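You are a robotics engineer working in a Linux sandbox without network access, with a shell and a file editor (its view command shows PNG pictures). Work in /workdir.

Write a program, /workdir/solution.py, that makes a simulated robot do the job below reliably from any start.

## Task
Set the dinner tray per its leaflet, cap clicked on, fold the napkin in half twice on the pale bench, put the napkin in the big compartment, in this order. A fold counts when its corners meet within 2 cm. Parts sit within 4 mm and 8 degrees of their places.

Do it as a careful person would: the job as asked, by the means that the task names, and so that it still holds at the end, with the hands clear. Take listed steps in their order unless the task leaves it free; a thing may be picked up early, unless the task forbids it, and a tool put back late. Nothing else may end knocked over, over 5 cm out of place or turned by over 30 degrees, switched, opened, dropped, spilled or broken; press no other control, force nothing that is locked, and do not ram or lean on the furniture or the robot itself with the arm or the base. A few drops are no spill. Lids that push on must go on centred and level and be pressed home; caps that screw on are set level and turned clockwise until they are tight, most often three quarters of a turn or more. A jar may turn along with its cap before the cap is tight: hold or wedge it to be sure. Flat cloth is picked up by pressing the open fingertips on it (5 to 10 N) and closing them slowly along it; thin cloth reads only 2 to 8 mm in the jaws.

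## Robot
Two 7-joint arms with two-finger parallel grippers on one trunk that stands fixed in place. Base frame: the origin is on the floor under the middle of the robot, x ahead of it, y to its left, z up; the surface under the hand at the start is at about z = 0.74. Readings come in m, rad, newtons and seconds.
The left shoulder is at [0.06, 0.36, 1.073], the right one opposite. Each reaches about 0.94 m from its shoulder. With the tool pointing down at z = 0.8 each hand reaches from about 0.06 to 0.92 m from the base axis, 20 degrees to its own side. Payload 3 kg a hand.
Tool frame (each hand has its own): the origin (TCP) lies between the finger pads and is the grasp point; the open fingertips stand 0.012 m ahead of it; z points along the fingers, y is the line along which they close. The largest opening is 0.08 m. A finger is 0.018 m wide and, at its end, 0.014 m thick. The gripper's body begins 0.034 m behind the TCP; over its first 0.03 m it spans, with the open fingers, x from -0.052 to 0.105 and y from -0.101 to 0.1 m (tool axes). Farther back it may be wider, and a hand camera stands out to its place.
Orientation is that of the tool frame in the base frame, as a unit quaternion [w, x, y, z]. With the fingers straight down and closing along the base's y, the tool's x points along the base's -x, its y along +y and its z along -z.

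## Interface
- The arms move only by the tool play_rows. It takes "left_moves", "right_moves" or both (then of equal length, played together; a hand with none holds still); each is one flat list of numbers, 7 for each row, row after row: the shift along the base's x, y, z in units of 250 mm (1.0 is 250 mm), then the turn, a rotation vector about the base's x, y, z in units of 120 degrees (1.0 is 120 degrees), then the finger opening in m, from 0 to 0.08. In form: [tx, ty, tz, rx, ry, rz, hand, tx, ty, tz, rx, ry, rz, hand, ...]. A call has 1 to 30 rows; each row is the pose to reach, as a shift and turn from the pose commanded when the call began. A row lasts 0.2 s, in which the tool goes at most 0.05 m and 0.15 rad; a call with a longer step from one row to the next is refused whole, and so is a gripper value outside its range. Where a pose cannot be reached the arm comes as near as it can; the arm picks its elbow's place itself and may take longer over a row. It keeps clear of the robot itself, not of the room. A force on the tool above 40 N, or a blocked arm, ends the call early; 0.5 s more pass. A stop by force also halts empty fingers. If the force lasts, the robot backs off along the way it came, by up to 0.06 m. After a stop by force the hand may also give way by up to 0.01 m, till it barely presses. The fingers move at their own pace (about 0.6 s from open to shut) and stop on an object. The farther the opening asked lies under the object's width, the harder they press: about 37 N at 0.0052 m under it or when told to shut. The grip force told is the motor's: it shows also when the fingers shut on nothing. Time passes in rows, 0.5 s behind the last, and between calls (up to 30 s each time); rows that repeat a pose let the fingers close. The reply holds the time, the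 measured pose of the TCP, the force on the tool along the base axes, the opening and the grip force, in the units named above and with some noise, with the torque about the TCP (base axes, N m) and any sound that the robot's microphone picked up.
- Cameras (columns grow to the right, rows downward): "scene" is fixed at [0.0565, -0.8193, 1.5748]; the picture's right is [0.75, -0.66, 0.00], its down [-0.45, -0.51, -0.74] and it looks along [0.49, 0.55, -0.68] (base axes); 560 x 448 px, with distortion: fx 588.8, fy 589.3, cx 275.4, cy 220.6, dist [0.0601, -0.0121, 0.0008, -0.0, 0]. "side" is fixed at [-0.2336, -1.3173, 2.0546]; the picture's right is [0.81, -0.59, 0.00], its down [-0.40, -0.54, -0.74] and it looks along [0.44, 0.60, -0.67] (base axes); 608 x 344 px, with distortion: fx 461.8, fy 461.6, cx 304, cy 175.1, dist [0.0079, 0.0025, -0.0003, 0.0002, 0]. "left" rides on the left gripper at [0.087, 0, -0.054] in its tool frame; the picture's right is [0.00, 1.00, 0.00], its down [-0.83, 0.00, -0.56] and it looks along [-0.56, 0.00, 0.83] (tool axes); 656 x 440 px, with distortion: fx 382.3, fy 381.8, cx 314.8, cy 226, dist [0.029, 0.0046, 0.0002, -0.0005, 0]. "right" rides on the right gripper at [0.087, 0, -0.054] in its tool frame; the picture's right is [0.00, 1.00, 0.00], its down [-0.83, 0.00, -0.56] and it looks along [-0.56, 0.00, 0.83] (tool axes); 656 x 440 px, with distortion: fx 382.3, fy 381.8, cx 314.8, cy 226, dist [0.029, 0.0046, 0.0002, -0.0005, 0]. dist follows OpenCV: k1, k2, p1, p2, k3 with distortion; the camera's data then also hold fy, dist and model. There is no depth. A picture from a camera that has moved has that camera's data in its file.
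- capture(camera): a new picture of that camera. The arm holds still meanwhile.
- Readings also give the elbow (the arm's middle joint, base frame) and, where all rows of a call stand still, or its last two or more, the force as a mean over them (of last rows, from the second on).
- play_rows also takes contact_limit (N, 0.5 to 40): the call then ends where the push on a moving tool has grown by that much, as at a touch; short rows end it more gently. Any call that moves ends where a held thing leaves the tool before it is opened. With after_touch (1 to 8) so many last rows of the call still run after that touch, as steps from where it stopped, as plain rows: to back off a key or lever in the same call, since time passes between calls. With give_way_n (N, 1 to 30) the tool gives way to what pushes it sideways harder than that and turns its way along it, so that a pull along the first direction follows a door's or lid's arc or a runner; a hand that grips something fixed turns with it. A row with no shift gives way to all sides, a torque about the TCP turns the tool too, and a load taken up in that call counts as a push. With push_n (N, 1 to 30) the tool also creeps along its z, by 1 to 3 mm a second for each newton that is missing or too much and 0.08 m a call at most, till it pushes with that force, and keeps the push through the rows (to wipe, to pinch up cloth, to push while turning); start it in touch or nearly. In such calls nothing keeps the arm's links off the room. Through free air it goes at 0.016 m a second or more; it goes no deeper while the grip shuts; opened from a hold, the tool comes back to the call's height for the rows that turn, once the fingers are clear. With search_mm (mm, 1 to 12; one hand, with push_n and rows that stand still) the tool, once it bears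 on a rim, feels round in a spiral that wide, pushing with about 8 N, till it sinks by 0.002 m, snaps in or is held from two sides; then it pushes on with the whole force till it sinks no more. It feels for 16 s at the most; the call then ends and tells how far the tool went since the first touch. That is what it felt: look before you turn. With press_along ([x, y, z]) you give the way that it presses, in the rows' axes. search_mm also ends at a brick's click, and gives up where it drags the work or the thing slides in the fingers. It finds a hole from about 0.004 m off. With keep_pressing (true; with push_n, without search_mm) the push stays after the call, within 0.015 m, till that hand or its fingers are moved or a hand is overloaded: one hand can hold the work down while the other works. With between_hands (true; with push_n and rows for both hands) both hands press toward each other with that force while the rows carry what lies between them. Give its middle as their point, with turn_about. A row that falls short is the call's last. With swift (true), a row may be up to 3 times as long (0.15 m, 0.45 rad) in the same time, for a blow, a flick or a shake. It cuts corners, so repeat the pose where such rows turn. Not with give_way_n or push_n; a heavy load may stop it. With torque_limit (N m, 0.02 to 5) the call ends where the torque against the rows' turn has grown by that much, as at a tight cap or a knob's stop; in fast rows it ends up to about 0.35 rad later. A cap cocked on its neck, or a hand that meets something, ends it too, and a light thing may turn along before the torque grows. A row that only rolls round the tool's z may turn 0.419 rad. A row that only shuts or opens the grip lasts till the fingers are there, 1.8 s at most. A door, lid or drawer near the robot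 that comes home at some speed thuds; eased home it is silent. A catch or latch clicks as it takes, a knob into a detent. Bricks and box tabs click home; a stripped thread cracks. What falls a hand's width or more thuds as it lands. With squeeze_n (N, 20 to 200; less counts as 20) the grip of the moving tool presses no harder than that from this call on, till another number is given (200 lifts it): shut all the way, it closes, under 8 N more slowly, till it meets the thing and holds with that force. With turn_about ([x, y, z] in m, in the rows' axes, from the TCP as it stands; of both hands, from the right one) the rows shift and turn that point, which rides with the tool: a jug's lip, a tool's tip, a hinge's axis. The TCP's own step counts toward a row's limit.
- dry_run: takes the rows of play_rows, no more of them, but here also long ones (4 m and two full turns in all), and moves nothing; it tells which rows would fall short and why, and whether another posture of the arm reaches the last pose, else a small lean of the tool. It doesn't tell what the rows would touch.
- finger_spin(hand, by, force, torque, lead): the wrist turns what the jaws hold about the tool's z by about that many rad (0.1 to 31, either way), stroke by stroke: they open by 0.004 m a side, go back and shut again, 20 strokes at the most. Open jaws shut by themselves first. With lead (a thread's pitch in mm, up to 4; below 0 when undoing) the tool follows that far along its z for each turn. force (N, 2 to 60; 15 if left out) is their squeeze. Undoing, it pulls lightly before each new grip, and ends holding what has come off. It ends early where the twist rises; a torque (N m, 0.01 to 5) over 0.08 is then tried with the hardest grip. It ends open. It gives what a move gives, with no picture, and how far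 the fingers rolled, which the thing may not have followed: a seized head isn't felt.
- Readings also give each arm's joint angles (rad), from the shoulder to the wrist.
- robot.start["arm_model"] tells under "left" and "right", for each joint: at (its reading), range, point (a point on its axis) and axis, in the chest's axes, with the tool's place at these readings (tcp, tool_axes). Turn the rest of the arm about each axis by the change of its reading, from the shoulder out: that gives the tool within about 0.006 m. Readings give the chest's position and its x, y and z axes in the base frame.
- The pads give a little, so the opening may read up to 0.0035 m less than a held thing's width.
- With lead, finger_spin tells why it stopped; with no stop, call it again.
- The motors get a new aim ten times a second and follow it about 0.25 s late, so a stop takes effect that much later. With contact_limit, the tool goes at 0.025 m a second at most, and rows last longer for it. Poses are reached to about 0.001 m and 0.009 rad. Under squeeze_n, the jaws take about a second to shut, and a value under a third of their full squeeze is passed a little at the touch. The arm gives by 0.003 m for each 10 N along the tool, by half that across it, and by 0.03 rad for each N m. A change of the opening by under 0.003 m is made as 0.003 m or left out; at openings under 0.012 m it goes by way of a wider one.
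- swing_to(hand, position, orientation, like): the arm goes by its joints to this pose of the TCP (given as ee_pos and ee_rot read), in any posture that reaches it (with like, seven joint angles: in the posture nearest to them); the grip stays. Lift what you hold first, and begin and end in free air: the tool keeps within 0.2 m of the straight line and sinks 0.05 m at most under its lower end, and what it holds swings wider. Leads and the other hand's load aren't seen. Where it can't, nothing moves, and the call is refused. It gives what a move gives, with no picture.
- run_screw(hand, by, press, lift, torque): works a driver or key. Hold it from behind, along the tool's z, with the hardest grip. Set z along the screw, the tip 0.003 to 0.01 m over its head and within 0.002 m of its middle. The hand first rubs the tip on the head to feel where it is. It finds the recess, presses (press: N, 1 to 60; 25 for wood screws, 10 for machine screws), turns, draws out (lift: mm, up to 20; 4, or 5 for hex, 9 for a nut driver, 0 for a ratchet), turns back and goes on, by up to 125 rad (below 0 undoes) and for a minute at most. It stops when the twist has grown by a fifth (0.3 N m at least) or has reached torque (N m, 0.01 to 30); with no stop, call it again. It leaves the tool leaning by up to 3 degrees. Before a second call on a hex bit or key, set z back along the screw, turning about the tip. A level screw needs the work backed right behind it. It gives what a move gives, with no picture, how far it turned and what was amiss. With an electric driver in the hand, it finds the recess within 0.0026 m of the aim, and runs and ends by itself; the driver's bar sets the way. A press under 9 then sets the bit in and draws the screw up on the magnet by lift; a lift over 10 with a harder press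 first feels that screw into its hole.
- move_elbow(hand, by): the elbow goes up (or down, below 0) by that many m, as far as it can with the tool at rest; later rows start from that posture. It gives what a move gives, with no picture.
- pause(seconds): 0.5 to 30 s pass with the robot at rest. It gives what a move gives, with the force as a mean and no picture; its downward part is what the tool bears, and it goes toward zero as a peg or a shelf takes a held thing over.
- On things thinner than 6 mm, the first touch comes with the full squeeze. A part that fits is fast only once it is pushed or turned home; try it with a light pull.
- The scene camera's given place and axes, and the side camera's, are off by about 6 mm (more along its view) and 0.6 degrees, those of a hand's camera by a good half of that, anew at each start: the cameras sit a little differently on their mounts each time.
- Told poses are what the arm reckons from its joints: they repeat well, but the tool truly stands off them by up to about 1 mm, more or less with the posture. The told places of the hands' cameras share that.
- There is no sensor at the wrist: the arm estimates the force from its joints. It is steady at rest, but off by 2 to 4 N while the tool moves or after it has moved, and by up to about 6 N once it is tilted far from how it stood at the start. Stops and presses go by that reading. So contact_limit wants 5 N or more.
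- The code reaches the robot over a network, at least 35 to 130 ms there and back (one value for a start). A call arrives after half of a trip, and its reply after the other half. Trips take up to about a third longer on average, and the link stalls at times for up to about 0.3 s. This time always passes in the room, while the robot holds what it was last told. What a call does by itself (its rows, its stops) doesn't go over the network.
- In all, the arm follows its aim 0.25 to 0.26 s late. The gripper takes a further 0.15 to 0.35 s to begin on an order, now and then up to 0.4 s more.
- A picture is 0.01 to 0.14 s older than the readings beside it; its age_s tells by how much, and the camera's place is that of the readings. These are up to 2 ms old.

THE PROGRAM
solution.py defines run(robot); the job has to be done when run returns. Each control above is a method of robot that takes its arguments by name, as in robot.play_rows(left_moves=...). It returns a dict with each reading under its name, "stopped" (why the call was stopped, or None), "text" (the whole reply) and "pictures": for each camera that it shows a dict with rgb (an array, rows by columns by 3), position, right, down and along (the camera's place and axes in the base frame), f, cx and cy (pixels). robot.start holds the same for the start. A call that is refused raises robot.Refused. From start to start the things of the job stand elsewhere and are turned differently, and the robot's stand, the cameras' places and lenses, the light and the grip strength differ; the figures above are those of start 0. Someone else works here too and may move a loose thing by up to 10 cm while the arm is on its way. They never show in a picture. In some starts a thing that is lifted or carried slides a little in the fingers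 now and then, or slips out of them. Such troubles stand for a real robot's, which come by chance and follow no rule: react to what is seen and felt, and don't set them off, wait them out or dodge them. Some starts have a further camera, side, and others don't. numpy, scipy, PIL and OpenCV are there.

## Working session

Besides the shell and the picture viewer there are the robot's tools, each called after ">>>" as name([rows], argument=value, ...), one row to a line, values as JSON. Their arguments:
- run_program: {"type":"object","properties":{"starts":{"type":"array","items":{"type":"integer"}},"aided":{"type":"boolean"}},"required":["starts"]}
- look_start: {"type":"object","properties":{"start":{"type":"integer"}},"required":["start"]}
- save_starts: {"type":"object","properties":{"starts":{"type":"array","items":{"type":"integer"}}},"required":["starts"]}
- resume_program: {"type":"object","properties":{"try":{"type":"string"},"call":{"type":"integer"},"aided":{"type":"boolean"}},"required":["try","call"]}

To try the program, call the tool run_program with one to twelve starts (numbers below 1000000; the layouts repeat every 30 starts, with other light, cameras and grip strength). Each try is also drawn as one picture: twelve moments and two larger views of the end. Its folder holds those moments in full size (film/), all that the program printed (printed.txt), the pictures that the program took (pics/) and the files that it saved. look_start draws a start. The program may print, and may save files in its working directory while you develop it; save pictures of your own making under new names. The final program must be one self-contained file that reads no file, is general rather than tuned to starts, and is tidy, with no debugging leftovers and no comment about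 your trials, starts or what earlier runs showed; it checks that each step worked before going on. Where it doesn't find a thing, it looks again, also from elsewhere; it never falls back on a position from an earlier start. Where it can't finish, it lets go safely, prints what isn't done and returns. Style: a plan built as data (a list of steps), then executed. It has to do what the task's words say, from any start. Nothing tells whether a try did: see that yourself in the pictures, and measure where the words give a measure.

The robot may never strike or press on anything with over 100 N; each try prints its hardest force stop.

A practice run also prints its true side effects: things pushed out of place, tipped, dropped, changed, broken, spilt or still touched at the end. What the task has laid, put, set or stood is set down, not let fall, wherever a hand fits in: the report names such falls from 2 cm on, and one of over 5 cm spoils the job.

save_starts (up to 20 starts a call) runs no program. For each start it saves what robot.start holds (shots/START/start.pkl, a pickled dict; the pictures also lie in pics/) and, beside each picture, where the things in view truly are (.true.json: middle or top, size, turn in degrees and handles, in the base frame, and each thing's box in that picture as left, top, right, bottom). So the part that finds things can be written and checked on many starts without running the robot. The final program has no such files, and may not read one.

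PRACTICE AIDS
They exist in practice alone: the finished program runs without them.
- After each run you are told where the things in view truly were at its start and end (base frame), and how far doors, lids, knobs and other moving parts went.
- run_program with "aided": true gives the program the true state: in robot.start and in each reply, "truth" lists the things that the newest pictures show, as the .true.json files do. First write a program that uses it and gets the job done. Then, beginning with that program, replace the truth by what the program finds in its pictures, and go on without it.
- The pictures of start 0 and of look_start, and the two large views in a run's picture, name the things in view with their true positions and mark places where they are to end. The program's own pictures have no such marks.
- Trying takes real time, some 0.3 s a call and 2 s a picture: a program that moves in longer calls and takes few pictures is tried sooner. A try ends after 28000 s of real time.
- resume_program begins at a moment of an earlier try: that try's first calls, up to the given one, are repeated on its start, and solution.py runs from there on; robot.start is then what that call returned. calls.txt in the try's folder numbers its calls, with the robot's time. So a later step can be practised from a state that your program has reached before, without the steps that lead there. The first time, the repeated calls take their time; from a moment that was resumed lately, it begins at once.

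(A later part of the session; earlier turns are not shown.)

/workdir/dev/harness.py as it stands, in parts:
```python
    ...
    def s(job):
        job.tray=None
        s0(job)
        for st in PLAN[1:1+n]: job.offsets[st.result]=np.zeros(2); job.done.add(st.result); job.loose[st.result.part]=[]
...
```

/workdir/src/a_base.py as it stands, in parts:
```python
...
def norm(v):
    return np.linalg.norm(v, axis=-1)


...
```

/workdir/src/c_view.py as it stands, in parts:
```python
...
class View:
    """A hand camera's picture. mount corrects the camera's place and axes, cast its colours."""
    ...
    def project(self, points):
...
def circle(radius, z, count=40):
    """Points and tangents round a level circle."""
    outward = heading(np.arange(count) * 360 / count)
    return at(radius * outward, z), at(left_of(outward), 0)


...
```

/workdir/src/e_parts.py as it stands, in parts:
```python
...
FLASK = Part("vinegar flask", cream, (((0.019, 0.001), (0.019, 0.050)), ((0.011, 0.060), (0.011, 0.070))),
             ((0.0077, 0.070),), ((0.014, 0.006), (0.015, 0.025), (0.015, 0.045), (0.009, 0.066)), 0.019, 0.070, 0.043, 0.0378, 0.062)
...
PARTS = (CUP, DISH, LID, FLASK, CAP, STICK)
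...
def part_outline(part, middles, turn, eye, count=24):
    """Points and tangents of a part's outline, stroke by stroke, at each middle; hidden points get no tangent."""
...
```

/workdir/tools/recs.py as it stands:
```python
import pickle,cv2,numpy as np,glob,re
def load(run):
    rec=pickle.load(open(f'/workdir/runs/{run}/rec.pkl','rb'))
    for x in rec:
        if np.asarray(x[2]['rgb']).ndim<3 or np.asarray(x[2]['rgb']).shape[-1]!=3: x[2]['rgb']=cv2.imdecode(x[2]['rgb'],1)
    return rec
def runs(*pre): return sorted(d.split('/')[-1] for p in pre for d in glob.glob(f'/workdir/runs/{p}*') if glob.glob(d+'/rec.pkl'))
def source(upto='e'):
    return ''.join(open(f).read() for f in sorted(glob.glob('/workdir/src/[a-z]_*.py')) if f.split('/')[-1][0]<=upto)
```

```bash
cd /workdir; grep -h "push_n" runs/079_start{63,62,72,20}/log.txt | sed 's/stops so far[^/]*//' | cut -c1-330; python3 - <<'E'
import glob,re
H={'tea cup':.8,'dipping':.7715,'lid':.841,'vinegar':.788,'cap on':.821}
out={k:[] for k in H}
for f in sorted(glob.glob('/workdir/runs/079*/log.txt')):
    k=None; n=0
    for l in open(f):
        if l.startswith('STEP'):
            k=[a for a in H if a in l] if 'fill' in l else None; k=k and k[-1 if 'lid' in l or 'cap on' in l else 0]
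        m=re.search(r"contact_limit.*r\[\d+\] \[([^\]]*)\].* g=([\d.]+)",l)
        if k and m and float(m[2])>10:
            x,y,z=map(float,m[1].split(','))
            if y<-.38: out[k].append(f"{(z-H[k])*1000:.1f}{'' if 'touch' in l else '*'}")
for k,v in out.items(): print(k,*v)
E
```

```text
  #110 play_rows {'push_n': 25} rt=4.6 t=268.5 | r[8] [0.4298, -0.6024, 0.8189] F[-2.5, 0.5, 20.9] o=0.0291 g=20.5
  #111 play_rows {'push_n': 30, 'search_mm': 4} rt=41.5 t=285.3 | r[8] [0.4303, -0.6018, 0.818] F[-2.2, -0.3, 6.7] o=0.0291 g=20.0 || the right tool went since the first touch: [0.0004, 0.0004, -0.0004]
  #124 play_rows {'push_n': 28} rt=3.6 t=313.0 | r[8] [0.4307, -0.6023, 0.8387] F[-6.8, 1.5, 28.7] o=0.0 g=12.9 || heard: snap
  #127 play_rows {'push_n': 25} rt=5.1 t=318.0 | r[8] [0.4306, -0.601, 0.8182] F[-6.1, -0.6, 23.9] o=0.0288 g=31.5 || heard: snap
  #108 play_rows {'push_n': 25} rt=5.3 t=259.8 | r[8] [0.4825, -0.5513, 0.8274] F[-2.8, 1.0, 25.0] o=0.029 g=36.7
  #109 play_rows {'push_n': 30, 'search_mm': 4} rt=27.1 t=273.3 | r[8] [0.4802, -0.5488, 0.8196] F[-0.9, 0.9, 4.8] o=0.029 g=36.8 || the right tool went since the first touch: [-0.0022, 0.0025, -0.0081] / heard: snap / stopped in row 8 (right hand): it sank and bears again, or is held from two sides; the commanded pose is now th
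tea cup -0.2 -0.5 -0.5 -3.3 -0.2 -0.6 6.2 -0.6 -0.3 0.6 -0.3
dipping 0.7 4.7 0.7 0.5 5.8 0.5 0.4 0.6 0.1 0.4
lid -1.2 0.0 -0.5 -0.3 -1.2 -1.4 -0.2 -0.9 -0.9 -1.0
vinegar -0.4 10.2 11.4 0.0 -0.2 -0.2 10.2 0.6 0.0 10.0
cap on -0.9 7.0 8.1 -0.2 7.4 9.3 19.0 -0.1 7.5 0.8 7.4
```

```bash
cd /workdir; cat > /tmp/fm.py <<'E'
import sys,time,pickle,os; sys.path.insert(0,'/workdir/tools')
from recs import *
exec(source('z'))
if not os.path.exists('/tmp/close.pkl'):
    S=[]
    for r in runs('079','078','072'):
        for i,x in enumerate(load(r)):
            if x[0]!='close_look' or abs(x[4]['right_ee_rot'][0])>.1: continue
            tcp=np.array(x[4]['right_ee_pos']); ts=[t for t in x[3] if any(p.name==t['name'] for p in PARTS[:5]) and norm(np.array(t['centre'][:2])-tcp[:2])<.008]
            if ts: S.append((r,i,x[2],x[4],max(ts,key=lambda t:t['centre'][2])))
    pickle.dump(S,open('/tmp/close.pkl','wb'))
S=[s for s in pickle.load(open('/tmp/close.pkl','rb')) if s[4]['name']==FLASK.name and s[4]['tilt']<3]; print(len(S)); ims=[]
for r,i,pic,st,t in S[:24:5]:
    v=View(pic,st['mount'],st['cast'],st['right_opening']); c=np.array(t['centre']); px=v.project(c).astype(int)
    x0,y0=px[0]-55,px[1]-75; k=2.2
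    im=cv2.resize(np.clip((v.rgb[y0:y0+170,x0:x0+110,::-1]/255)**.8*280,0,255).astype(np.uint8),None,fx=k,fy=k,interpolation=cv2.INTER_CUBIC); im2=im.copy()
    P,T=part_outline(FLASK,c[None],np.eye(3),v.origin)
    for p in v.project(P[norm(T)>.5]): cv2.circle(im2,tuple(((p-(x0,y0)+.5)*k).astype(int).tolist()),1,(0,255,0),-1)
    ims.append(np.vstack([im,im2]))
cv2.imwrite('view/out.png',np.hstack(ims))
E
python3 /tmp/fm.py
```

```text
32
```

View /workdir/view/out.png

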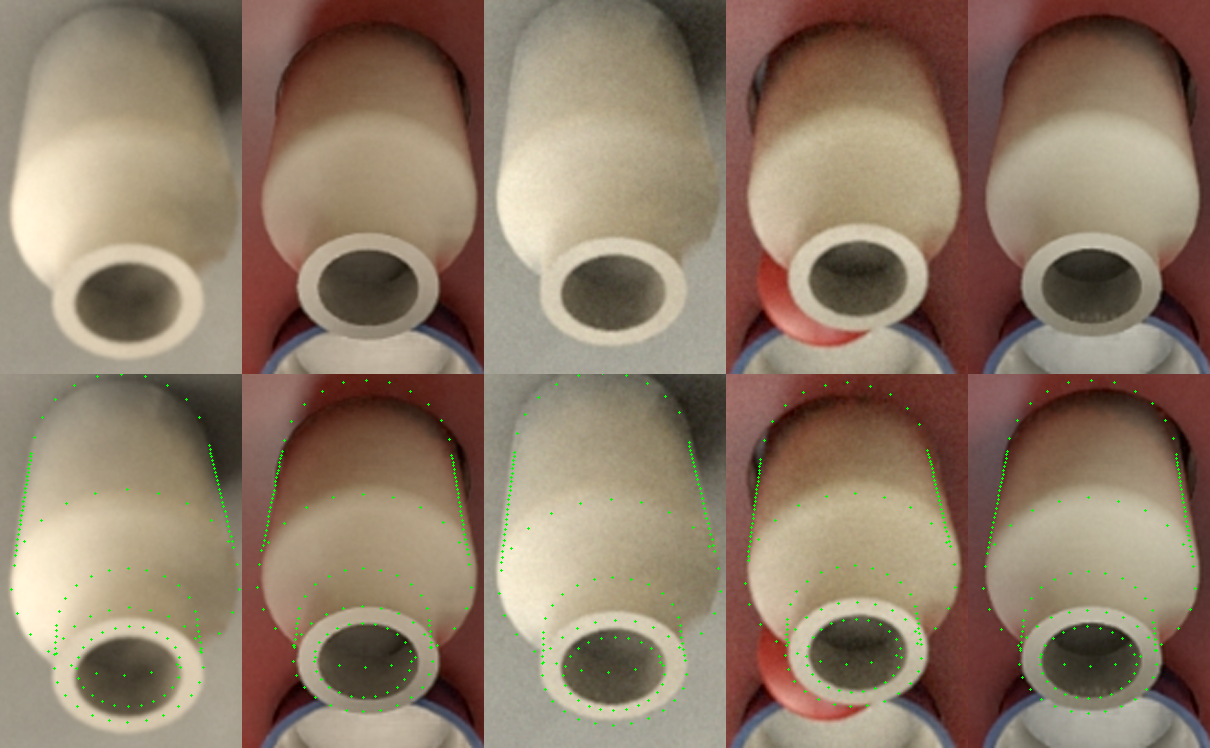

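```bash
cd /workdir && ls && wc -l src/*.py && cat tools/build.sh && cat src/a_base.py src/b_arms.py
```

```text
dev
pics
runs
shots
solution.py
src
start0
tools
variant
view
   89 src/a_base.py
  134 src/b_arms.py
  197 src/c_view.py
   89 src/d_things.py
  148 src/e_parts.py
  139 src/f_job.py
  318 src/g_tray.py
   37 src/z_plan.py
 1151 total
#!/bin/bash
# build.sh [dev harness file]: concatenates src into solution.py
cd /workdir; cat src/[a-z]_*.py > solution.py
[ -n "$1" ] && cat dev/harness.py "$@" >> solution.py
python3 -m pyflakes solution.py 2>/dev/null; python3 -c "import ast;ast.parse(open('solution.py').read())"
"""Sets the dinner tray, folds the napkin twice and lays it in the big compartment."""
import copy
import functools
import math
from collections import Counter, namedtuple

import cv2
import numpy as np
from scipy import ndimage
from scipy.optimize import least_squares
from scipy.spatial.transform import Rotation

HANDS = ("left", "right")
UP = np.array([0.0, 0.0, 1.0])
BENCH = 0.74                # height of the bench top
TIP = 0.012                 # the fingertips stand this far ahead of the TCP
WIDE = 0.08                 # the largest opening
ROW_TIME = 0.2
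CAMERA = np.array([0.087, 0.0, -0.054])     # a hand's camera and its line of sight, in tool axes
SIGHT = np.array([-0.5626, 0.0, 0.8267])
FINGERS_DOWN = Rotation.from_quat([0.0, 1.0, 0.0, 0.0])


class Failed(Exception):
    """Something that could not be done."""


# ---------------------------------------------------------------- geometry (m and degrees)

def norm(v):
    return np.linalg.norm(v, axis=-1)


def unit(v):
    v = np.asarray(v, float)
    return v / np.maximum(norm(v), 1e-12)[..., None]


def heading(angle):
    return np.stack([np.cos(np.radians(angle)), np.sin(np.radians(angle))], -1)


def bearing(v):
    return math.degrees(math.atan2(v[1], v[0]))


def left_of(v):
    v = np.asarray(v, float)
    return np.stack([-v[..., 1], v[..., 0]], -1)


def wrap(angle, period=360.0):
    return (angle + period / 2) % period - period / 2


def at(xy, z):
    xy = np.asarray(xy, float)[..., :2]
    return np.concatenate([xy, np.broadcast_to(z, xy.shape[:-1])[..., None]], -1)


def placed(local, pose):
    """Plane points given in the frame of a pose (x, y, yaw), in the base frame."""
    local, ahead = np.asarray(local, float), heading(pose[2])
    return np.asarray(pose[:2]) + local[..., :1] * ahead + local[..., 1:2] * left_of(ahead)


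def seen_from(points, pose):
    """The inverse of placed."""
    offset, ahead = np.asarray(points, float)[..., :2] - pose[:2], heading(pose[2])
    return np.stack([offset @ ahead, offset @ left_of(ahead)], -1)


def down(yaw=0.0, pitch=0.0):
    """Fingers down. At yaw 0 the camera is on the robot's side; pitch leans the fingertips toward it."""
    return Rotation.from_euler("yz", [pitch, yaw], degrees=True) * FINGERS_DOWN


def tips_at(point, rotation, opening=None):
    """The waypoint that brings the fingertips to a point."""
    return np.asarray(point, float) - rotation.apply([0, 0, TIP]), rotation, opening


def looking_at(xy, height, yaw=0.0, pitch=34.0, opening=WIDE):
    """The waypoint from which a hand's camera, this high over the bench, has a spot in its middle."""
    rotation = down(yaw, pitch)
    sight = rotation.apply(SIGHT)
    return at(xy, BENCH) + sight * height / sight[2] - rotation.apply(CAMERA), rotation, opening


# ---------------------------------------------------------------- arms

SHOULDER = {"left": np.array([0.06, 0.36]), "right": np.array([0.06, -0.36])}
WRIST_MIDDLE = {"left": -45.0, "right": 45.0}   # the middle of the yaw's range, from the arm's bearing
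WRIST_SWING = 150.0
SAFE_HEIGHT = 0.89                              # the TCP passes over all that lies on the bench


def free_yaw(hand, xy, yaw):
    """The yaw as the wrist counts it at this spot, and how far it lies from the end of its range."""
    middle = bearing(xy[:2] - SHOULDER[hand]) + WRIST_MIDDLE[hand]
    return middle + wrap(yaw - middle), WRIST_SWING - abs(wrap(yaw - middle))


class Arms:
    """Moves the hands through waypoints (position, rotation, opening); None keeps the last value."""

    def __init__(self, robot):
        self.robot = robot
        self.state = robot.start
        self.snaps = 0          # how often the microphone has heard something click home
        self.grip = {hand: min(WIDE, robot.start[hand + "_opening"]) for hand in HANDS}

    def pos(self, hand):
        return np.array(self.state[hand + "_ee_pos"], float)

    def rot(self, hand):
        w, x, y, z = self.state[hand + "_ee_rot"]
        return Rotation.from_quat([x, y, z, w])

    def tips(self, hand):
        return self.pos(hand) + self.rot(hand).apply([0, 0, TIP])

    def yaw(self, hand):
        return free_yaw(hand, self.pos(hand), bearing(self.rot(hand).apply([0, 1, 0])) - 90)[0]

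    def opening(self, hand):
        return self.state[hand + "_opening"]

    def holds(self, hand):
        return self.opening(hand) > self.grip[hand] + 0.001 and self.state[hand + "_grasp_force"] > 1

    def call(self, name, **arguments):
        reply = getattr(self.robot, name)(**arguments)
        if "left_ee_pos" in reply:
            self.state = reply
        self.snaps += "snap" in reply["text"].partition("heard")[2]
        return reply

    def _rows(self, paths, speed, turn_speed):
        """Cuts the legs between waypoints into rows, the same number for both hands."""
        last = {hand: (self.pos(hand), self.rot(hand), self.grip[hand]) for hand in paths}
        rows = {hand: [] for hand in paths}
        for leg in zip(*paths.values()):
            goals, count = {}, 1
            for hand, waypoint in zip(paths, leg):
                given = tuple(waypoint) + (None,) * (3 - len(waypoint))
                p, r, g = (old if new is None else new for old, new in zip(last[hand], given))
                goals[hand] = (np.asarray(p, float), r, g)
                count = max(count, math.ceil(norm(p - last[hand][0]) / (speed * ROW_TIME)),
                            math.ceil((r * last[hand][1].inv()).magnitude() / (turn_speed * ROW_TIME)))
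            for hand, (p, r, g) in goals.items():
                p0, r0, _ = last[hand]
                turn = (r * r0.inv()).as_rotvec()
                rows[hand] += [(p0 + (p - p0) * k / count, Rotation.from_rotvec(turn * k / count) * r0, g)
                               for k in range(1, count + 1)]
            last = goals
        return rows

    def _moves(self, rows):
        moves = {}
        for hand, own in rows.items():
            p0, r0 = self.pos(hand), self.rot(hand)
            moves[hand + "_moves"] = [float(v) for p, r, g in own for v in (
                *((p - p0) / 0.25), *((r * r0.inv()).as_rotvec() / math.radians(120)), np.clip(g, 0, WIDE))]
        return moves

    def follow(self, paths, speed=0.2, turn_speed=0.7, **options):
        """Plays {hand: waypoints}; gives why it was stopped, or None."""
        rows = self._rows(paths, speed, turn_speed)
        total = len(next(iter(rows.values())))
        size = math.ceil(total / math.ceil(total / 30))
        for first in range(0, total, size):
            part = {hand: own[first:first + size] for hand, own in rows.items()}
            reply = self.call("play_rows", **self._moves(part), **options)
            self.grip.update({hand: own[-1][2] for hand, own in part.items()})
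            if reply["stopped"]:
                return reply["stopped"]
            for hand, own in part.items():
                p, r, _ = own[-1]
                if "push_n" not in options and (norm(self.pos(hand) - p) > 0.015
                                                or (self.rot(hand) * r.inv()).magnitude() > 0.08):
                    return f"the {hand} arm fell short"
        return None

    def move(self, hand, *waypoints, **options):
        return self.follow({hand: list(waypoints)}, **options)

    def go(self, *poses, **options):
        """Plays a list of {hand: waypoint}, which has to run through."""
        stopped = self.follow({hand: [pose[hand] for pose in poses] for hand in poses[0]}, **options)
        if stopped:
            raise Failed(stopped)

    def rise(self, hand, by, opening=None):
        return self.move(hand, (self.pos(hand) + by * UP, None, opening), speed=0.12)

    def straighten(self, hand, slack=0.7):
        """Brings the elbow back over the line from shoulder to hand, if it has wandered off."""
        joints = self.state[hand + "_joint angles"]
        toward = math.radians(bearing(self.pos(hand)[:2] - SHOULDER[hand]))
        if max(abs(joints[2]), abs(joints[4])) > slack:
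            self.go({hand: (at(self.pos(hand), max(self.pos(hand)[2], SAFE_HEIGHT + 0.06)),)})
            roll = toward - math.radians(self.yaw(hand))
            side = 1 if hand == "right" else -1
            self.call("swing_to", hand=hand, position=self.state[hand + "_ee_pos"],
                      orientation=self.state[hand + "_ee_rot"],
                      like=[side * toward, joints[1], 0.0, joints[3], 0.0, joints[5], side * roll])

    def travel(self, **goals):
        """Takes empty hands up, over and down to their waypoints, turning each wrist the way it can."""
        legs = [{}, {}, {}, {}]
        for hand, (position, rotation, opening) in goals.items():
            self.straighten(hand)
            here = self.pos(hand)
            first, last = (at(p, max(p[2], SAFE_HEIGHT)) for p in (here, position))
            turn = free_yaw(hand, position, bearing(rotation.apply([0, 1, 0])) - 90)[0] - self.yaw(hand)
            halfway = Rotation.from_euler("z", -turn / 2, degrees=True) * rotation
            for leg, waypoint in zip(legs, [(first,), ((first + last) / 2, halfway, opening), (last, rotation),
                                            (position,)]):
                leg[hand] = waypoint
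        self.go(*legs, speed=0.24)
```

```bash
cd /workdir && cat src/c_view.py src/d_things.py src/e_parts.py
```

```text
# ---------------------------------------------------------------- pictures

BENCH_TINT = np.array([0.12, -0.23])        # log(R/G) and log(B/G) of the pale bench in neutral light
FINGER_ROW = 350                            # the fingers show from this row down


def ramp(value, low, high):
    return np.clip((value - low) / (high - low), 0, 1)


class View:
    """A hand camera's picture. mount corrects the camera's place and axes, cast its colours."""

    def __init__(self, picture, mount=np.zeros(6), cast=np.zeros(2), opening=0.0):
        self.finger_gap = 1700 * opening
        self.told = (np.array(picture["position"], float),
                     Rotation.from_matrix(np.array([picture["right"], picture["down"], picture["along"]]).T))
        self.f = np.array([picture["f"], picture.get("fy", picture["f"])], float)
        self.centre = np.array([picture["cx"], picture["cy"]], float)
        self.dist = np.array(picture.get("dist", np.zeros(5)), float)
        self.rgb = np.asarray(picture["rgb"])
        smooth = cv2.GaussianBlur(self.rgb.astype(np.float32), (0, 0), 0.8)
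        self.tone = np.sqrt(smooth / 255)
        level = np.log(smooth + 6)
        self.red = level[..., 0] - level[..., 1] - np.float32(cast[0])
        self.blue = level[..., 2] - level[..., 1] - np.float32(cast[1])
        self.light = level[..., 1] - np.percentile(level[::4, ::4, 1], 90).astype(np.float32)
        self._mount(mount)

    def _mount(self, mount):
        position, rotation = self.told
        self.origin = position + rotation.apply(mount[:3])
        self.axes = (rotation * Rotation.from_rotvec(mount[3:])).as_matrix()

    def remounted(self, mount):
        other = copy.copy(self)
        other._mount(mount)
        return other

    def colour_cast(self):
        """How far the bench's tint in this picture lies from its tint in neutral light."""
        tints = np.stack([self.red, self.blue], -1)[self.light > -0.35] - BENCH_TINT
        cast = np.zeros(2)
        for reach in (0.16, 0.08, 0.05):
            near = tints[norm(tints - cast) < reach]
            cast = np.median(near, 0) if len(near) > 2000 else cast
        return cast

    def project(self, points):
        q = (np.asarray(points, float) - self.origin) @ self.axes
        depth = np.maximum(q[..., 2], 1e-3)
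        x, y = np.clip(q[..., 0] / depth, -1.6, 1.6), np.clip(q[..., 1] / depth, -1.6, 1.6)
        k1, k2, p1, p2, k3 = self.dist
        r2 = x * x + y * y
        radial = 1 + r2 * (k1 + r2 * (k2 + r2 * k3))
        u = x * radial + 2 * p1 * x * y + p2 * (r2 + 2 * x * x)
        v = y * radial + p1 * (r2 + 2 * y * y) + 2 * p2 * x * y
        return np.stack([u, v], -1) * self.f + self.centre

    def on_plane(self, pixels, z):
        """Where the rays through these pixels meet the height z."""
        matrix = np.array([[self.f[0], 0, self.centre[0]], [0, self.f[1], self.centre[1]], [0, 0, 1]])
        flat = cv2.undistortPoints(np.asarray(pixels, float).reshape(-1, 1, 2), matrix, self.dist).reshape(-1, 2)
        rays = np.column_stack([flat, np.ones(len(flat))]) @ self.axes.T
        return (self.origin + rays * ((z - self.origin[2]) / np.minimum(rays[:, 2], -0.05))[:, None])[:, :2]

    def shows(self, pixels, margin=3):
        u, v = pixels[..., 0], pixels[..., 1]
        last_row = np.where(np.abs(u - self.centre[0]) < self.finger_gap - margin, len(self.rgb) - 1, FINGER_ROW)
        return (u > margin) & (u < self.rgb.shape[1] - 1 - margin) & (v > margin) & (v < last_row - margin)

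    @staticmethod
    def sample(image, pixels):
        count = pixels.size // 2
        rows = np.resize(pixels.astype(np.float32), (count // 1000 + 1, 1000, 2))
        values = cv2.remap(np.asarray(image, np.float32), rows, None, cv2.INTER_LINEAR, borderMode=cv2.BORDER_REPLICATE)
        return values.reshape(rows.size // 2, -1)[:count].reshape(pixels.shape[:-1] + image.shape[2:])

    def from_above(self, image, grid, z):
        """An image's values on a grid of bench points at the height z, 0 where they are out of the picture."""
        pixels = self.project(at(grid, z))
        return self.sample(image, pixels) * self.shows(pixels)

    def grain(self):
        """The structure tensor: how strongly the picture changes along u and v."""
        du, dv = (cv2.Sobel(self.tone, cv2.CV_32F, *order) / 8 for order in ((1, 0), (0, 1)))
        tensor = np.dstack([np.sum(a * b, -1) for a, b in ((du, du), (du, dv), (dv, dv))])
        return cv2.GaussianBlur(tensor, (0, 0), 1.1)

    def traced(self, points, tangents):
        """How well edges run along all strokes of each outline (outline, stroke, point, xyz), from 0 to 1."""
        pixels = self.project(points)
        u, v = np.moveaxis(unit(self.project(points + 1e-4 * tangents) - pixels), -1, 0)
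        uu, uv, vv = np.moveaxis(self.sample(self.grain, pixels), -1, 0)
        along = np.abs(uu * u * u + 2 * uv * u * v + vv * v * v)
        clear = ramp(np.sqrt(np.abs(uu + vv - along)) - 1.3 * np.sqrt(along), 0.001, 0.012)
        drawn = u * u + v * v > 0.5
        shown = drawn & self.shows(pixels)
        counts = shown.sum(-1)
        strokes = np.log(0.1 + 0.9 * np.sum(clear * shown, -1) / np.maximum(counts, 1))
        whole = np.exp(np.sum(strokes * counts, -1) / np.maximum(counts.sum(-1), 1))
        return whole * np.minimum(1, counts.sum(-1) / (0.75 * drawn.sum((-1, -2))))

    def edges(self, points, tangents, reach, image):
        """Looks across a model's outline for edges, up to reach pixels off.

        Gives the edges' pixels, their normals, and their contrast (0 where out of the picture)."""
        pixels = self.project(points)
        normals = left_of(unit(self.project(points + 1e-4 * tangents) - pixels))
        steps = np.arange(-reach - 1.5, reach + 1.6, 0.5)
        lines = self.sample(image, pixels[:, None] + steps[:, None] * normals[:, None])
        slopes = norm((lines[:, 4:] - lines[:, :-4]).reshape(len(pixels), len(steps) - 4, -1))
        before, middle, after = slopes[:, :-2], slopes[:, 1:-1], slopes[:, 2:]
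        steps = steps[3:-3]
        peaks = middle * (middle >= before) * (middle > after)
        best = np.argmax(peaks * np.exp(-0.5 * (steps / reach) ** 2), 1)
        a, b, c, contrast = (v[np.arange(len(best)), best] for v in (before, middle, after, peaks))
        offsets = steps[best] + np.clip(0.25 * (a - c) / np.minimum(a - 2 * b + c, -1e-9), -0.25, 0.25)
        return pixels + offsets[:, None] * normals, normals, contrast * self.shows(pixels)


def settle(misses, start, spread, guess, weights, scale):
    """Robust least squares from a guess on; spread tells how far each parameter may lie from start."""
    x = (guess - start) / spread
    for _ in range(6):
        here = misses(start + x * spread)
        slopes = np.stack([misses(start + (x + step) * spread) - here for step in 0.01 * np.eye(len(x))], 1) / 0.01
        weighted = slopes.T * weights / (1 + (here / scale) ** 2)
        x = x - np.linalg.solve(weighted @ slopes + np.eye(len(x)), weighted @ here + x)
    return start + x * spread


def fit_outline(model, start, spread, reaches, guide=None, guess=None, faint=0.03):
    """Moves a model's parameters till its outline lies on the pictures' edges.

    model(parameters) lists (view, points, tangents). The wide searches go by the map guide(view), if given.
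    Gives the parameters and the share of the outline in view that has an edge under it."""
    start = np.asarray(start, float)
    best = start if guess is None else guess
    for reach in reaches:
        found = [view.edges(points, tangents, reach, guide(view) if guide and reach > 3 else view.tone)
                 for view, points, tangents in model(best)]
        pixels, normals, contrast = (np.concatenate(column) for column in zip(*found))
        weights = ramp(contrast, faint / 2, faint * 2)

        def misses(parameters):
            drawn = np.concatenate([view.project(points) for view, points, _ in model(parameters)])
            return np.sum((drawn - pixels) * normals, -1)

        best = settle(misses, start, np.asarray(spread, float), best, weights / 4, max(0.7, reach / 5))
    drawn = norm(normals) > 0.5
    shown = np.concatenate([view.shows(view.project(points)) for view, points, _ in model(best)]) & drawn
    return best, np.sum((np.abs(misses(best)) < 1.2) * weights) / max(np.sum(shown), np.sum(drawn) / 2)


def outline_of(corners, z, step=0.004, inset=0.008):
    """Points and tangents along the sides of a level polygon."""
    points, tangents = [], []
    for a, b in zip(corners, np.roll(corners, -1, 0)):
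        points.append(np.linspace(a + inset * unit(b - a), b - inset * unit(b - a), round(norm(b - a) / step)))
        tangents.append(np.tile(unit(b - a), (len(points[-1]), 1)))
    return at(np.concatenate(points), z), at(np.concatenate(tangents), 0)


def rectangle(length, width):
    return np.array([[-1, -1], [1, -1], [1, 1], [-1, 1]]) * [length / 2, width / 2]


def circle(radius, z, count=40):
    """Points and tangents round a level circle."""
    outward = heading(np.arange(count) * 360 / count)
    return at(radius * outward, z), at(left_of(outward), 0)


def joined(*outlines):
    return tuple(np.concatenate(column) for column in zip(*outlines))


def moved(outline, pose):
    """A level outline, shifted and turned to a pose."""
    points, tangents = outline
    return at(placed(points, pose), points[:, 2]), at(placed(tangents, (0, 0, pose[2])), tangents[:, 2])


def grid_round(xy, reach, step):
    ticks = np.arange(-reach, reach + step / 2, step)
    return np.asarray(xy[:2]) + np.stack(np.meshgrid(ticks, ticks, indexing="ij"), -1)


def patches(mask, least):
    """The mask's connected patches of at least so many cells, largest first."""
    labels, _ = ndimage.label(mask)
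    sizes = np.bincount(labels.ravel())[1:]
    return [labels == index + 1 for index in np.argsort(-sizes) if sizes[index] >= least]


# ---------------------------------------------------------------- the bench, the leaflet and the trays

LEAFLET_WIDTH, LEAFLET_HEIGHT, LEAFLET_RISE = 0.42, 0.265, 1.96     # it leans back: rise per m behind its foot
TRAY_SIZE, TRAY_TOP, TRAY_FLOOR = np.array([0.338, 0.248]), 0.757, 0.745
PREP_SIZE, PREP_TOP, PREP_FLOOR = np.array([0.240, 0.250]), 0.756, 0.744
CUP_WELL, DISH_WELL, FLASK_WELL = (-0.093, 0.075), (-0.093, 0.0), (-0.093, -0.075)     # in the tray's frame
COMPARTMENT, COMPARTMENT_SIZE = (0.055, 0.0), (0.215, 0.235)
SLOT, SLOT_SIZE, SLOT_RIBS = (-0.1485, 0.0), (0.028, 0.235), 0.7535

# Each tray's relief as middle, size, height, and whether it is raised (1) or sunk (-1).
TRAY_RELIEF = (((0, 0), TRAY_SIZE, TRAY_TOP, 1), (COMPARTMENT, COMPARTMENT_SIZE, TRAY_FLOOR, -1),
               (SLOT, SLOT_SIZE, SLOT_RIBS, -1))
PREP_RELIEF = (((0, 0), PREP_SIZE, PREP_TOP, 1), ((0, 0), PREP_SIZE - 0.012, PREP_FLOOR, -1),
               ((-0.077, 0.06), (0.054, 0.008), PREP_TOP, 1), ((-0.077, -0.06), (0.054, 0.008), PREP_TOP, 1))

TRAY_RIM = outline_of(rectangle(*TRAY_SIZE), TRAY_TOP)
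TRAY_LINES = joined(TRAY_RIM, outline_of(rectangle(*COMPARTMENT_SIZE) + COMPARTMENT, TRAY_TOP),
                    outline_of(rectangle(*SLOT_SIZE) + SLOT, TRAY_TOP),
                    *(moved(circle(radius, TRAY_TOP), (*well, 0))
                      for well, radius in ((CUP_WELL, 0.027), (DISH_WELL, 0.027), (FLASK_WELL, 0.021))))
PREP_RIM = outline_of(rectangle(*PREP_SIZE), PREP_TOP - 0.003, inset=0.016)


def bench_colour(view):
    return ramp(-norm(np.dstack([view.red, view.blue]) - BENCH_TINT), -0.11, -0.06) * ramp(view.light, -0.9, -0.6)


def tray_colour(view):
    return ramp(view.red + view.blue, -0.05, 0.2)


def prep_colour(view):
    return ramp(view.blue - view.red, -0.30, -0.14) * (view.light > -2.2)


def find_bench_edge(view, y):
    """The x of the bench's front edge near this y; None if it isn't in the picture."""
    xs = np.arange(0.15, 0.5, 0.001)
    grid = np.stack(np.meshgrid(xs, y + np.linspace(-0.06, 0.06, 25), indexing="ij"), -1)
    shown = view.shows(view.project(at(grid, BENCH))).all(1)
    pale = view.from_above(ramp(view.light, -1.2, -0.3), grid, BENCH).mean(1)
    step = (pale[8:] - pale[:-8]) * shown[8:] * shown[:-8]
    return xs[np.argmax(ndimage.uniform_filter1d(step, 7)) + 4] if step.max() > 0.35 else None


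def find_leaflet(view):
    """The left end of the leaflet's foot and the way it faces, as a pose; None if it isn't in the picture."""
    offsets = np.stack(np.meshgrid(np.arange(-0.1, 0.2, 0.002), np.arange(-0.2, 0.4, 0.004), indexing="ij"), -1)
    pale, red, best = bench_colour(view), ramp(view.red, 0.3, 0.5), (15, None)
    for yaw in range(-24, 25):
        grid = placed(offsets, (0.7, -0.25, yaw))
        bare = view.from_above(pale, grid, BENCH)
        covered = view.from_above(1 - pale, grid, BENCH)
        white = view.from_above((1 - pale) * (1 - red), grid, BENCH)
        step = bare[:-12] * bare[6:-6] * white[9:-3] * covered[12:]
        row = np.argmax(step.sum(1))
        if step[row].sum() > best[0]:
            run = patches(ndimage.binary_closing(step[row] > 0.25, np.ones(9)), 1)[0]
            best = step[row].sum(), np.r_[grid[row + 7][run][-1], yaw]
    return best[1]


def find_box(view, colour, size, z, near):
    """The rough pose of the largest patch of this colour that may be a tray, and whether it has its full size."""
    grid = grid_round(near, 0.36, 0.003)
    mask = ndimage.binary_opening(view.from_above(colour, grid, z) > 0.5, iterations=3)
    for patch in patches(mask, 0.25 * np.prod(size) / 0.003 ** 2):
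        centre, _, angle = cv2.minAreaRect(grid[patch].astype(np.float32))
        pose = np.r_[centre, wrap(angle, 90)]
        excess = np.ptp(seen_from(grid[patch], pose), axis=0) - size
        if np.all(excess < 0.03):
            return pose, np.all(excess > -0.016)
    return None, False


def fit_tray(views, pose, mount, unsure):
    """The dinner tray's pose, and the camera's mount if that is unsure (1) rather than known (0)."""
    spread = np.r_[0.01, 0.01, 3, np.r_[[0.004] * 3, [0.007] * 3] * max(unsure, 1e-3)]
    best = start = np.r_[pose, mount]
    for outline, reaches in ((TRAY_RIM, (16, 6) if unsure else (8,)), (TRAY_LINES, (3, 2))):
        best, held = fit_outline(lambda p: [(view.remounted(p[3:]), *moved(outline, p)) for view in views],
                                 start, spread, reaches, tray_colour, guess=best)
    return best[:3], best[3:], held


def fit_prep_tray(view, pose):
    return fit_outline(lambda p: [(view, *moved(PREP_RIM, p))], pose, (0.01, 0.01, 3), (12, 5), prep_colour)[0]


# ---------------------------------------------------------------- the parts

def green(view):
    return ramp(-view.red, -0.03, 0.08) * ramp(-view.blue, 0.03, 0.12)


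def blue(view):
    return ramp(view.blue, -0.06, 0.04)


def scarlet(view):
    return ramp(view.red, 0.55, 1.05)


def cream(view):
    tint = ramp(-view.blue, 0.03, 0.08) * ramp(view.red, -0.04, 0.01) * ramp(-view.red, -0.4, -0.25)
    return tint * ramp(view.light, -1.2, -0.8)


def walnut(view):
    return ramp(view.red, 0.12, 0.2) * ramp(-view.red, -0.55, -0.42) * ramp(-view.light, 0.3, 0.55)


# Every part is a solid of revolution; rings are (radius, height over the foot). cones: pairs of rings that
# span its outline; marks: rings that show from above; paint: points that have its colour; grip: the TCP's
# height over what it stands on; width: what the jaws then read; opening: to come down round it.
Part = namedtuple("Part", "name colour cones marks paint radius height grip width opening")
CUP = Part("tea cup", green, (((0.025, 0.002), (0.028, 0.072)),), ((0.026, 0.072),),
           ((0.027, 0.071),), 0.028, 0.072, 0.055, 0.0546, 0.080)
DISH = Part("dipping dish", blue, (((0.024, 0.001), (0.029, 0.027)),), ((0.0265, 0.027),),
            ((0.0278, 0.027),), 0.029, 0.027, 0.0265, 0.0557, 0.078)
LID = Part("tea cup lid", green, (((0.0288, 0.009), (0.0288, 0.0105)),), ((0.007, 0.029),),
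           ((0.019, 0.012),), 0.029, 0.029, 0.030, 0.0147, 0.040)
FLASK = Part("vinegar flask", cream, (((0.019, 0.001), (0.019, 0.050)), ((0.011, 0.060), (0.011, 0.070))),
             ((0.0077, 0.070),), ((0.014, 0.006), (0.015, 0.025), (0.015, 0.045), (0.009, 0.066)), 0.019, 0.070, 0.043, 0.0378, 0.062)
CAP = Part("flask cap", scarlet, (((0.0145, 0.001), (0.0144, 0.017)),), (),
           ((0.009, 0.010),), 0.015, 0.020, 0.015, 0.0288, 0.052)
STICK = Part("chopstick", walnut, (((0.0042, 0.0), (0.0032, 0.21)),), (),
             tuple((0.0, height) for height in np.linspace(0.004, 0.204, 20)), 0.0035, 0.21, 0.0135, 0.0058, 0.022)
PARTS = (CUP, DISH, LID, FLASK, CAP, STICK)


def tipped(tilt, yaw):
    """Turns a part so that its top leans by tilt toward the bearing yaw."""
    return Rotation.from_euler("yz", [tilt, yaw], degrees=True).as_matrix()


def part_outline(part, middles, turn, eye, count=24):
    """Points and tangents of a part's outline, stroke by stroke, at each middle; hidden points get no tangent."""
    centre = part.height / 2 * UP
    eyes = (eye - middles) @ turn + centre
    over, strokes = eyes[:, 2:], []
    outward, round_it = circle(1.0, 0.0, count)
    share = np.linspace(0.1, 0.9, count)[:, None]
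    rings = [(ring, over > ring[1]) for ring in part.marks]
    for cone in part.cones:
        (low_radius, low), (high_radius, high) = cone
        girth = low_radius + (high_radius - low_radius) * (over - low) / (high - low)
        facing = eyes @ outward.T > girth
        rings += [(cone[0], facing | (over < low)), (cone[1], facing | (over > high))]
        slant = girth / np.maximum(norm(eyes[:, :2]), 1e-6)[:, None]
        for sign in (-1, 1):
            angle = np.degrees(np.arctan2(eyes[:, 1:2], eyes[:, :1]) + sign * np.arccos(np.clip(slant, -1, 1)))
            first, last = (at(radius * heading(angle), height) for radius, height in cone)
            showing = (np.abs(slant) < 0.9) & (np.arange(count) % math.ceil(0.04 / (high - low)) == 0)
            strokes.append((first + share * (last - first), unit(last - first) * showing[..., None]))
    strokes += [(radius * outward + height * UP, round_it * showing[..., None]) for (radius, height), showing in rings]
    points, tangents = (np.stack(np.broadcast_arrays(*column), 1) for column in zip(*strokes))
    return (points - centre) @ turn.T + middles[:, None, None], tangents @ turn.T


def likeness(view, part, colour, middles, turn):
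    """How well the picture shows the part at each of these middles, from 0 to 1."""
    paint = np.concatenate([circle(*ring, 20 // len(part.paint))[0] for ring in part.paint])
    pixels = view.project(middles[:, None] + (paint - part.height / 2 * UP) @ turn.T)
    shown = view.shows(pixels)
    score = np.sum(view.sample(colour, pixels) * shown, 1) / np.maximum(np.sum(shown, 1), 15)
    likely = score > max(0.25, (0.75 if part in (FLASK, STICK) else 0.5) * score.max(initial=0))
    if likely.any():
        score[likely] = ramp(score[likely], 0, 1 if part in (FLASK, STICK) else 0.6) \
            * view.traced(*part_outline(part, middles[likely], turn, view.origin))
    return score * likely


def slid_to_ends(view, pose):
    """Slides a chopstick along itself till its colour ends at both of its ends."""
    axis, shifts = tipped(*pose[3:])[:, 2], np.arange(-0.03, 0.03, 0.0005)
    along = shifts[:, None, None] + np.outer((-1, 1), STICK.height / 2 + np.array([0.0015, -0.003, -0.022]))
    beyond, end, within = np.moveaxis(view.sample(view.tone, view.project(pose[:3] + along[..., None] * axis)), 2, 0)
    score = np.tanh(norm(beyond - end) / 0.08) - np.tanh(norm(end - within) / 0.16)
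    return np.r_[pose[:3] + shifts[np.argmax(score.sum(1))] * axis, pose[3:]]


def fit_part(view, part, pose, shift=0.003, lift=0.0004, lean=1.0, reaches=(3, 2, 2)):
    """Refines a part's pose (its middle, tilt and yaw), and gives its likeness there."""
    def turned(p):
        return tipped(*pose[3:]) @ Rotation.from_rotvec([p[3], p[4], 0], degrees=True).as_matrix()

    def model(p):
        return [(view, *(column.reshape(-1, 3) for column in part_outline(part, p[None, :3], turned(p), view.origin)))]

    if part is STICK:
        pose = slid_to_ends(view, pose)
    best, _ = fit_outline(model, np.r_[pose[:3], 0, 0], (shift, shift, lift, lean, lean), reaches)
    axis = turned(best)[:, 2]
    score = likeness(view, part, part.colour(view), best[None, :3], turned(best))[0]
    return np.r_[best[:3], math.degrees(math.acos(np.clip(axis[2], -1, 1))), bearing(axis)], score


def apart(part, pose, other):
    """How far two poses of a part lie from each other; along a chopstick it counts for little."""
    if part is STICK:
        return norm(seen_from(pose, other[[0, 1, 4]]) * (0.05, 1))
    return norm(pose[:3] - other[:3])


def find_part(view, part, middles, tilt):
    """Poses of a part near these middles, tilted any way by so much, with their likeness; the best comes first."""
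    colour, rough, fits = part.colour(view), [], []
    pixels = view.project(middles)
    middles = middles[view.shows(pixels) & ((view.sample(colour, pixels) > 0.3) | (part is not STICK))]
    for yaw in np.arange(0, 180, 1.5) if part is STICK else range(0, 360, 30) if tilt else (0,):
        score = likeness(view, part, colour, middles, tipped(tilt, yaw))
        rough += [(score[k], np.r_[middles[k], tilt, yaw]) for k in np.argsort(-score)[:40]]
    rough.sort(key=lambda entry: -entry[0])
    for score, pose in rough:
        if score > max(0.2, 0.6 * rough[0][0]) and len(fits) < 5 \
                and all(apart(part, pose, other) > 0.006 for other, _ in fits):
            fits.append(fit_part(view, part, pose, *((0.003, 0.003, 6.0) if tilt and part is not STICK else ())))
    return sorted(fits, key=lambda fit: -fit[1])


def find_lying(view, part, middles):
    """The same for a cup or flask on its side, by the shape of its colour over a grid of middles."""
    lit = ramp(view.blue, -0.2, -0.15) * ramp(view.light, -0.45, -0.25) if part is FLASK else 1
    seen = view.from_above(part.colour(view) * lit, middles, middles[..., 2])
    offsets = grid_round((0, 0), 0.054, middles[1, 0, 0] - middles[0, 0, 0])
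    radii, heights = np.reshape(part.cones, (-1, 2)).T
    fits = []
    for yaw in range(0, 360, 5):
        along, across = np.moveaxis(seen_from(offsets, (0, 0, yaw)), -1, 0)
        out = np.maximum(abs(across) - np.interp(along + part.height / 2, heights, radii), abs(along) - part.height / 2)
        core, rim, halo = out < -0.004, np.abs(out + 0.002) <= 0.002, np.abs(out - 0.003) < 0.003
        score = cv2.filter2D(seen, -1, 0.6 * core / core.sum() + 0.4 * rim / rim.sum() - 0.6 * halo / halo.sum())
        fits.append((np.r_[middles.reshape(-1, 3)[score.argmax()], 90, yaw], score.max()))
    return [fit for fit in sorted(fits, key=lambda fit: -fit[1])[:1] if fit[1] > 0.63]
```

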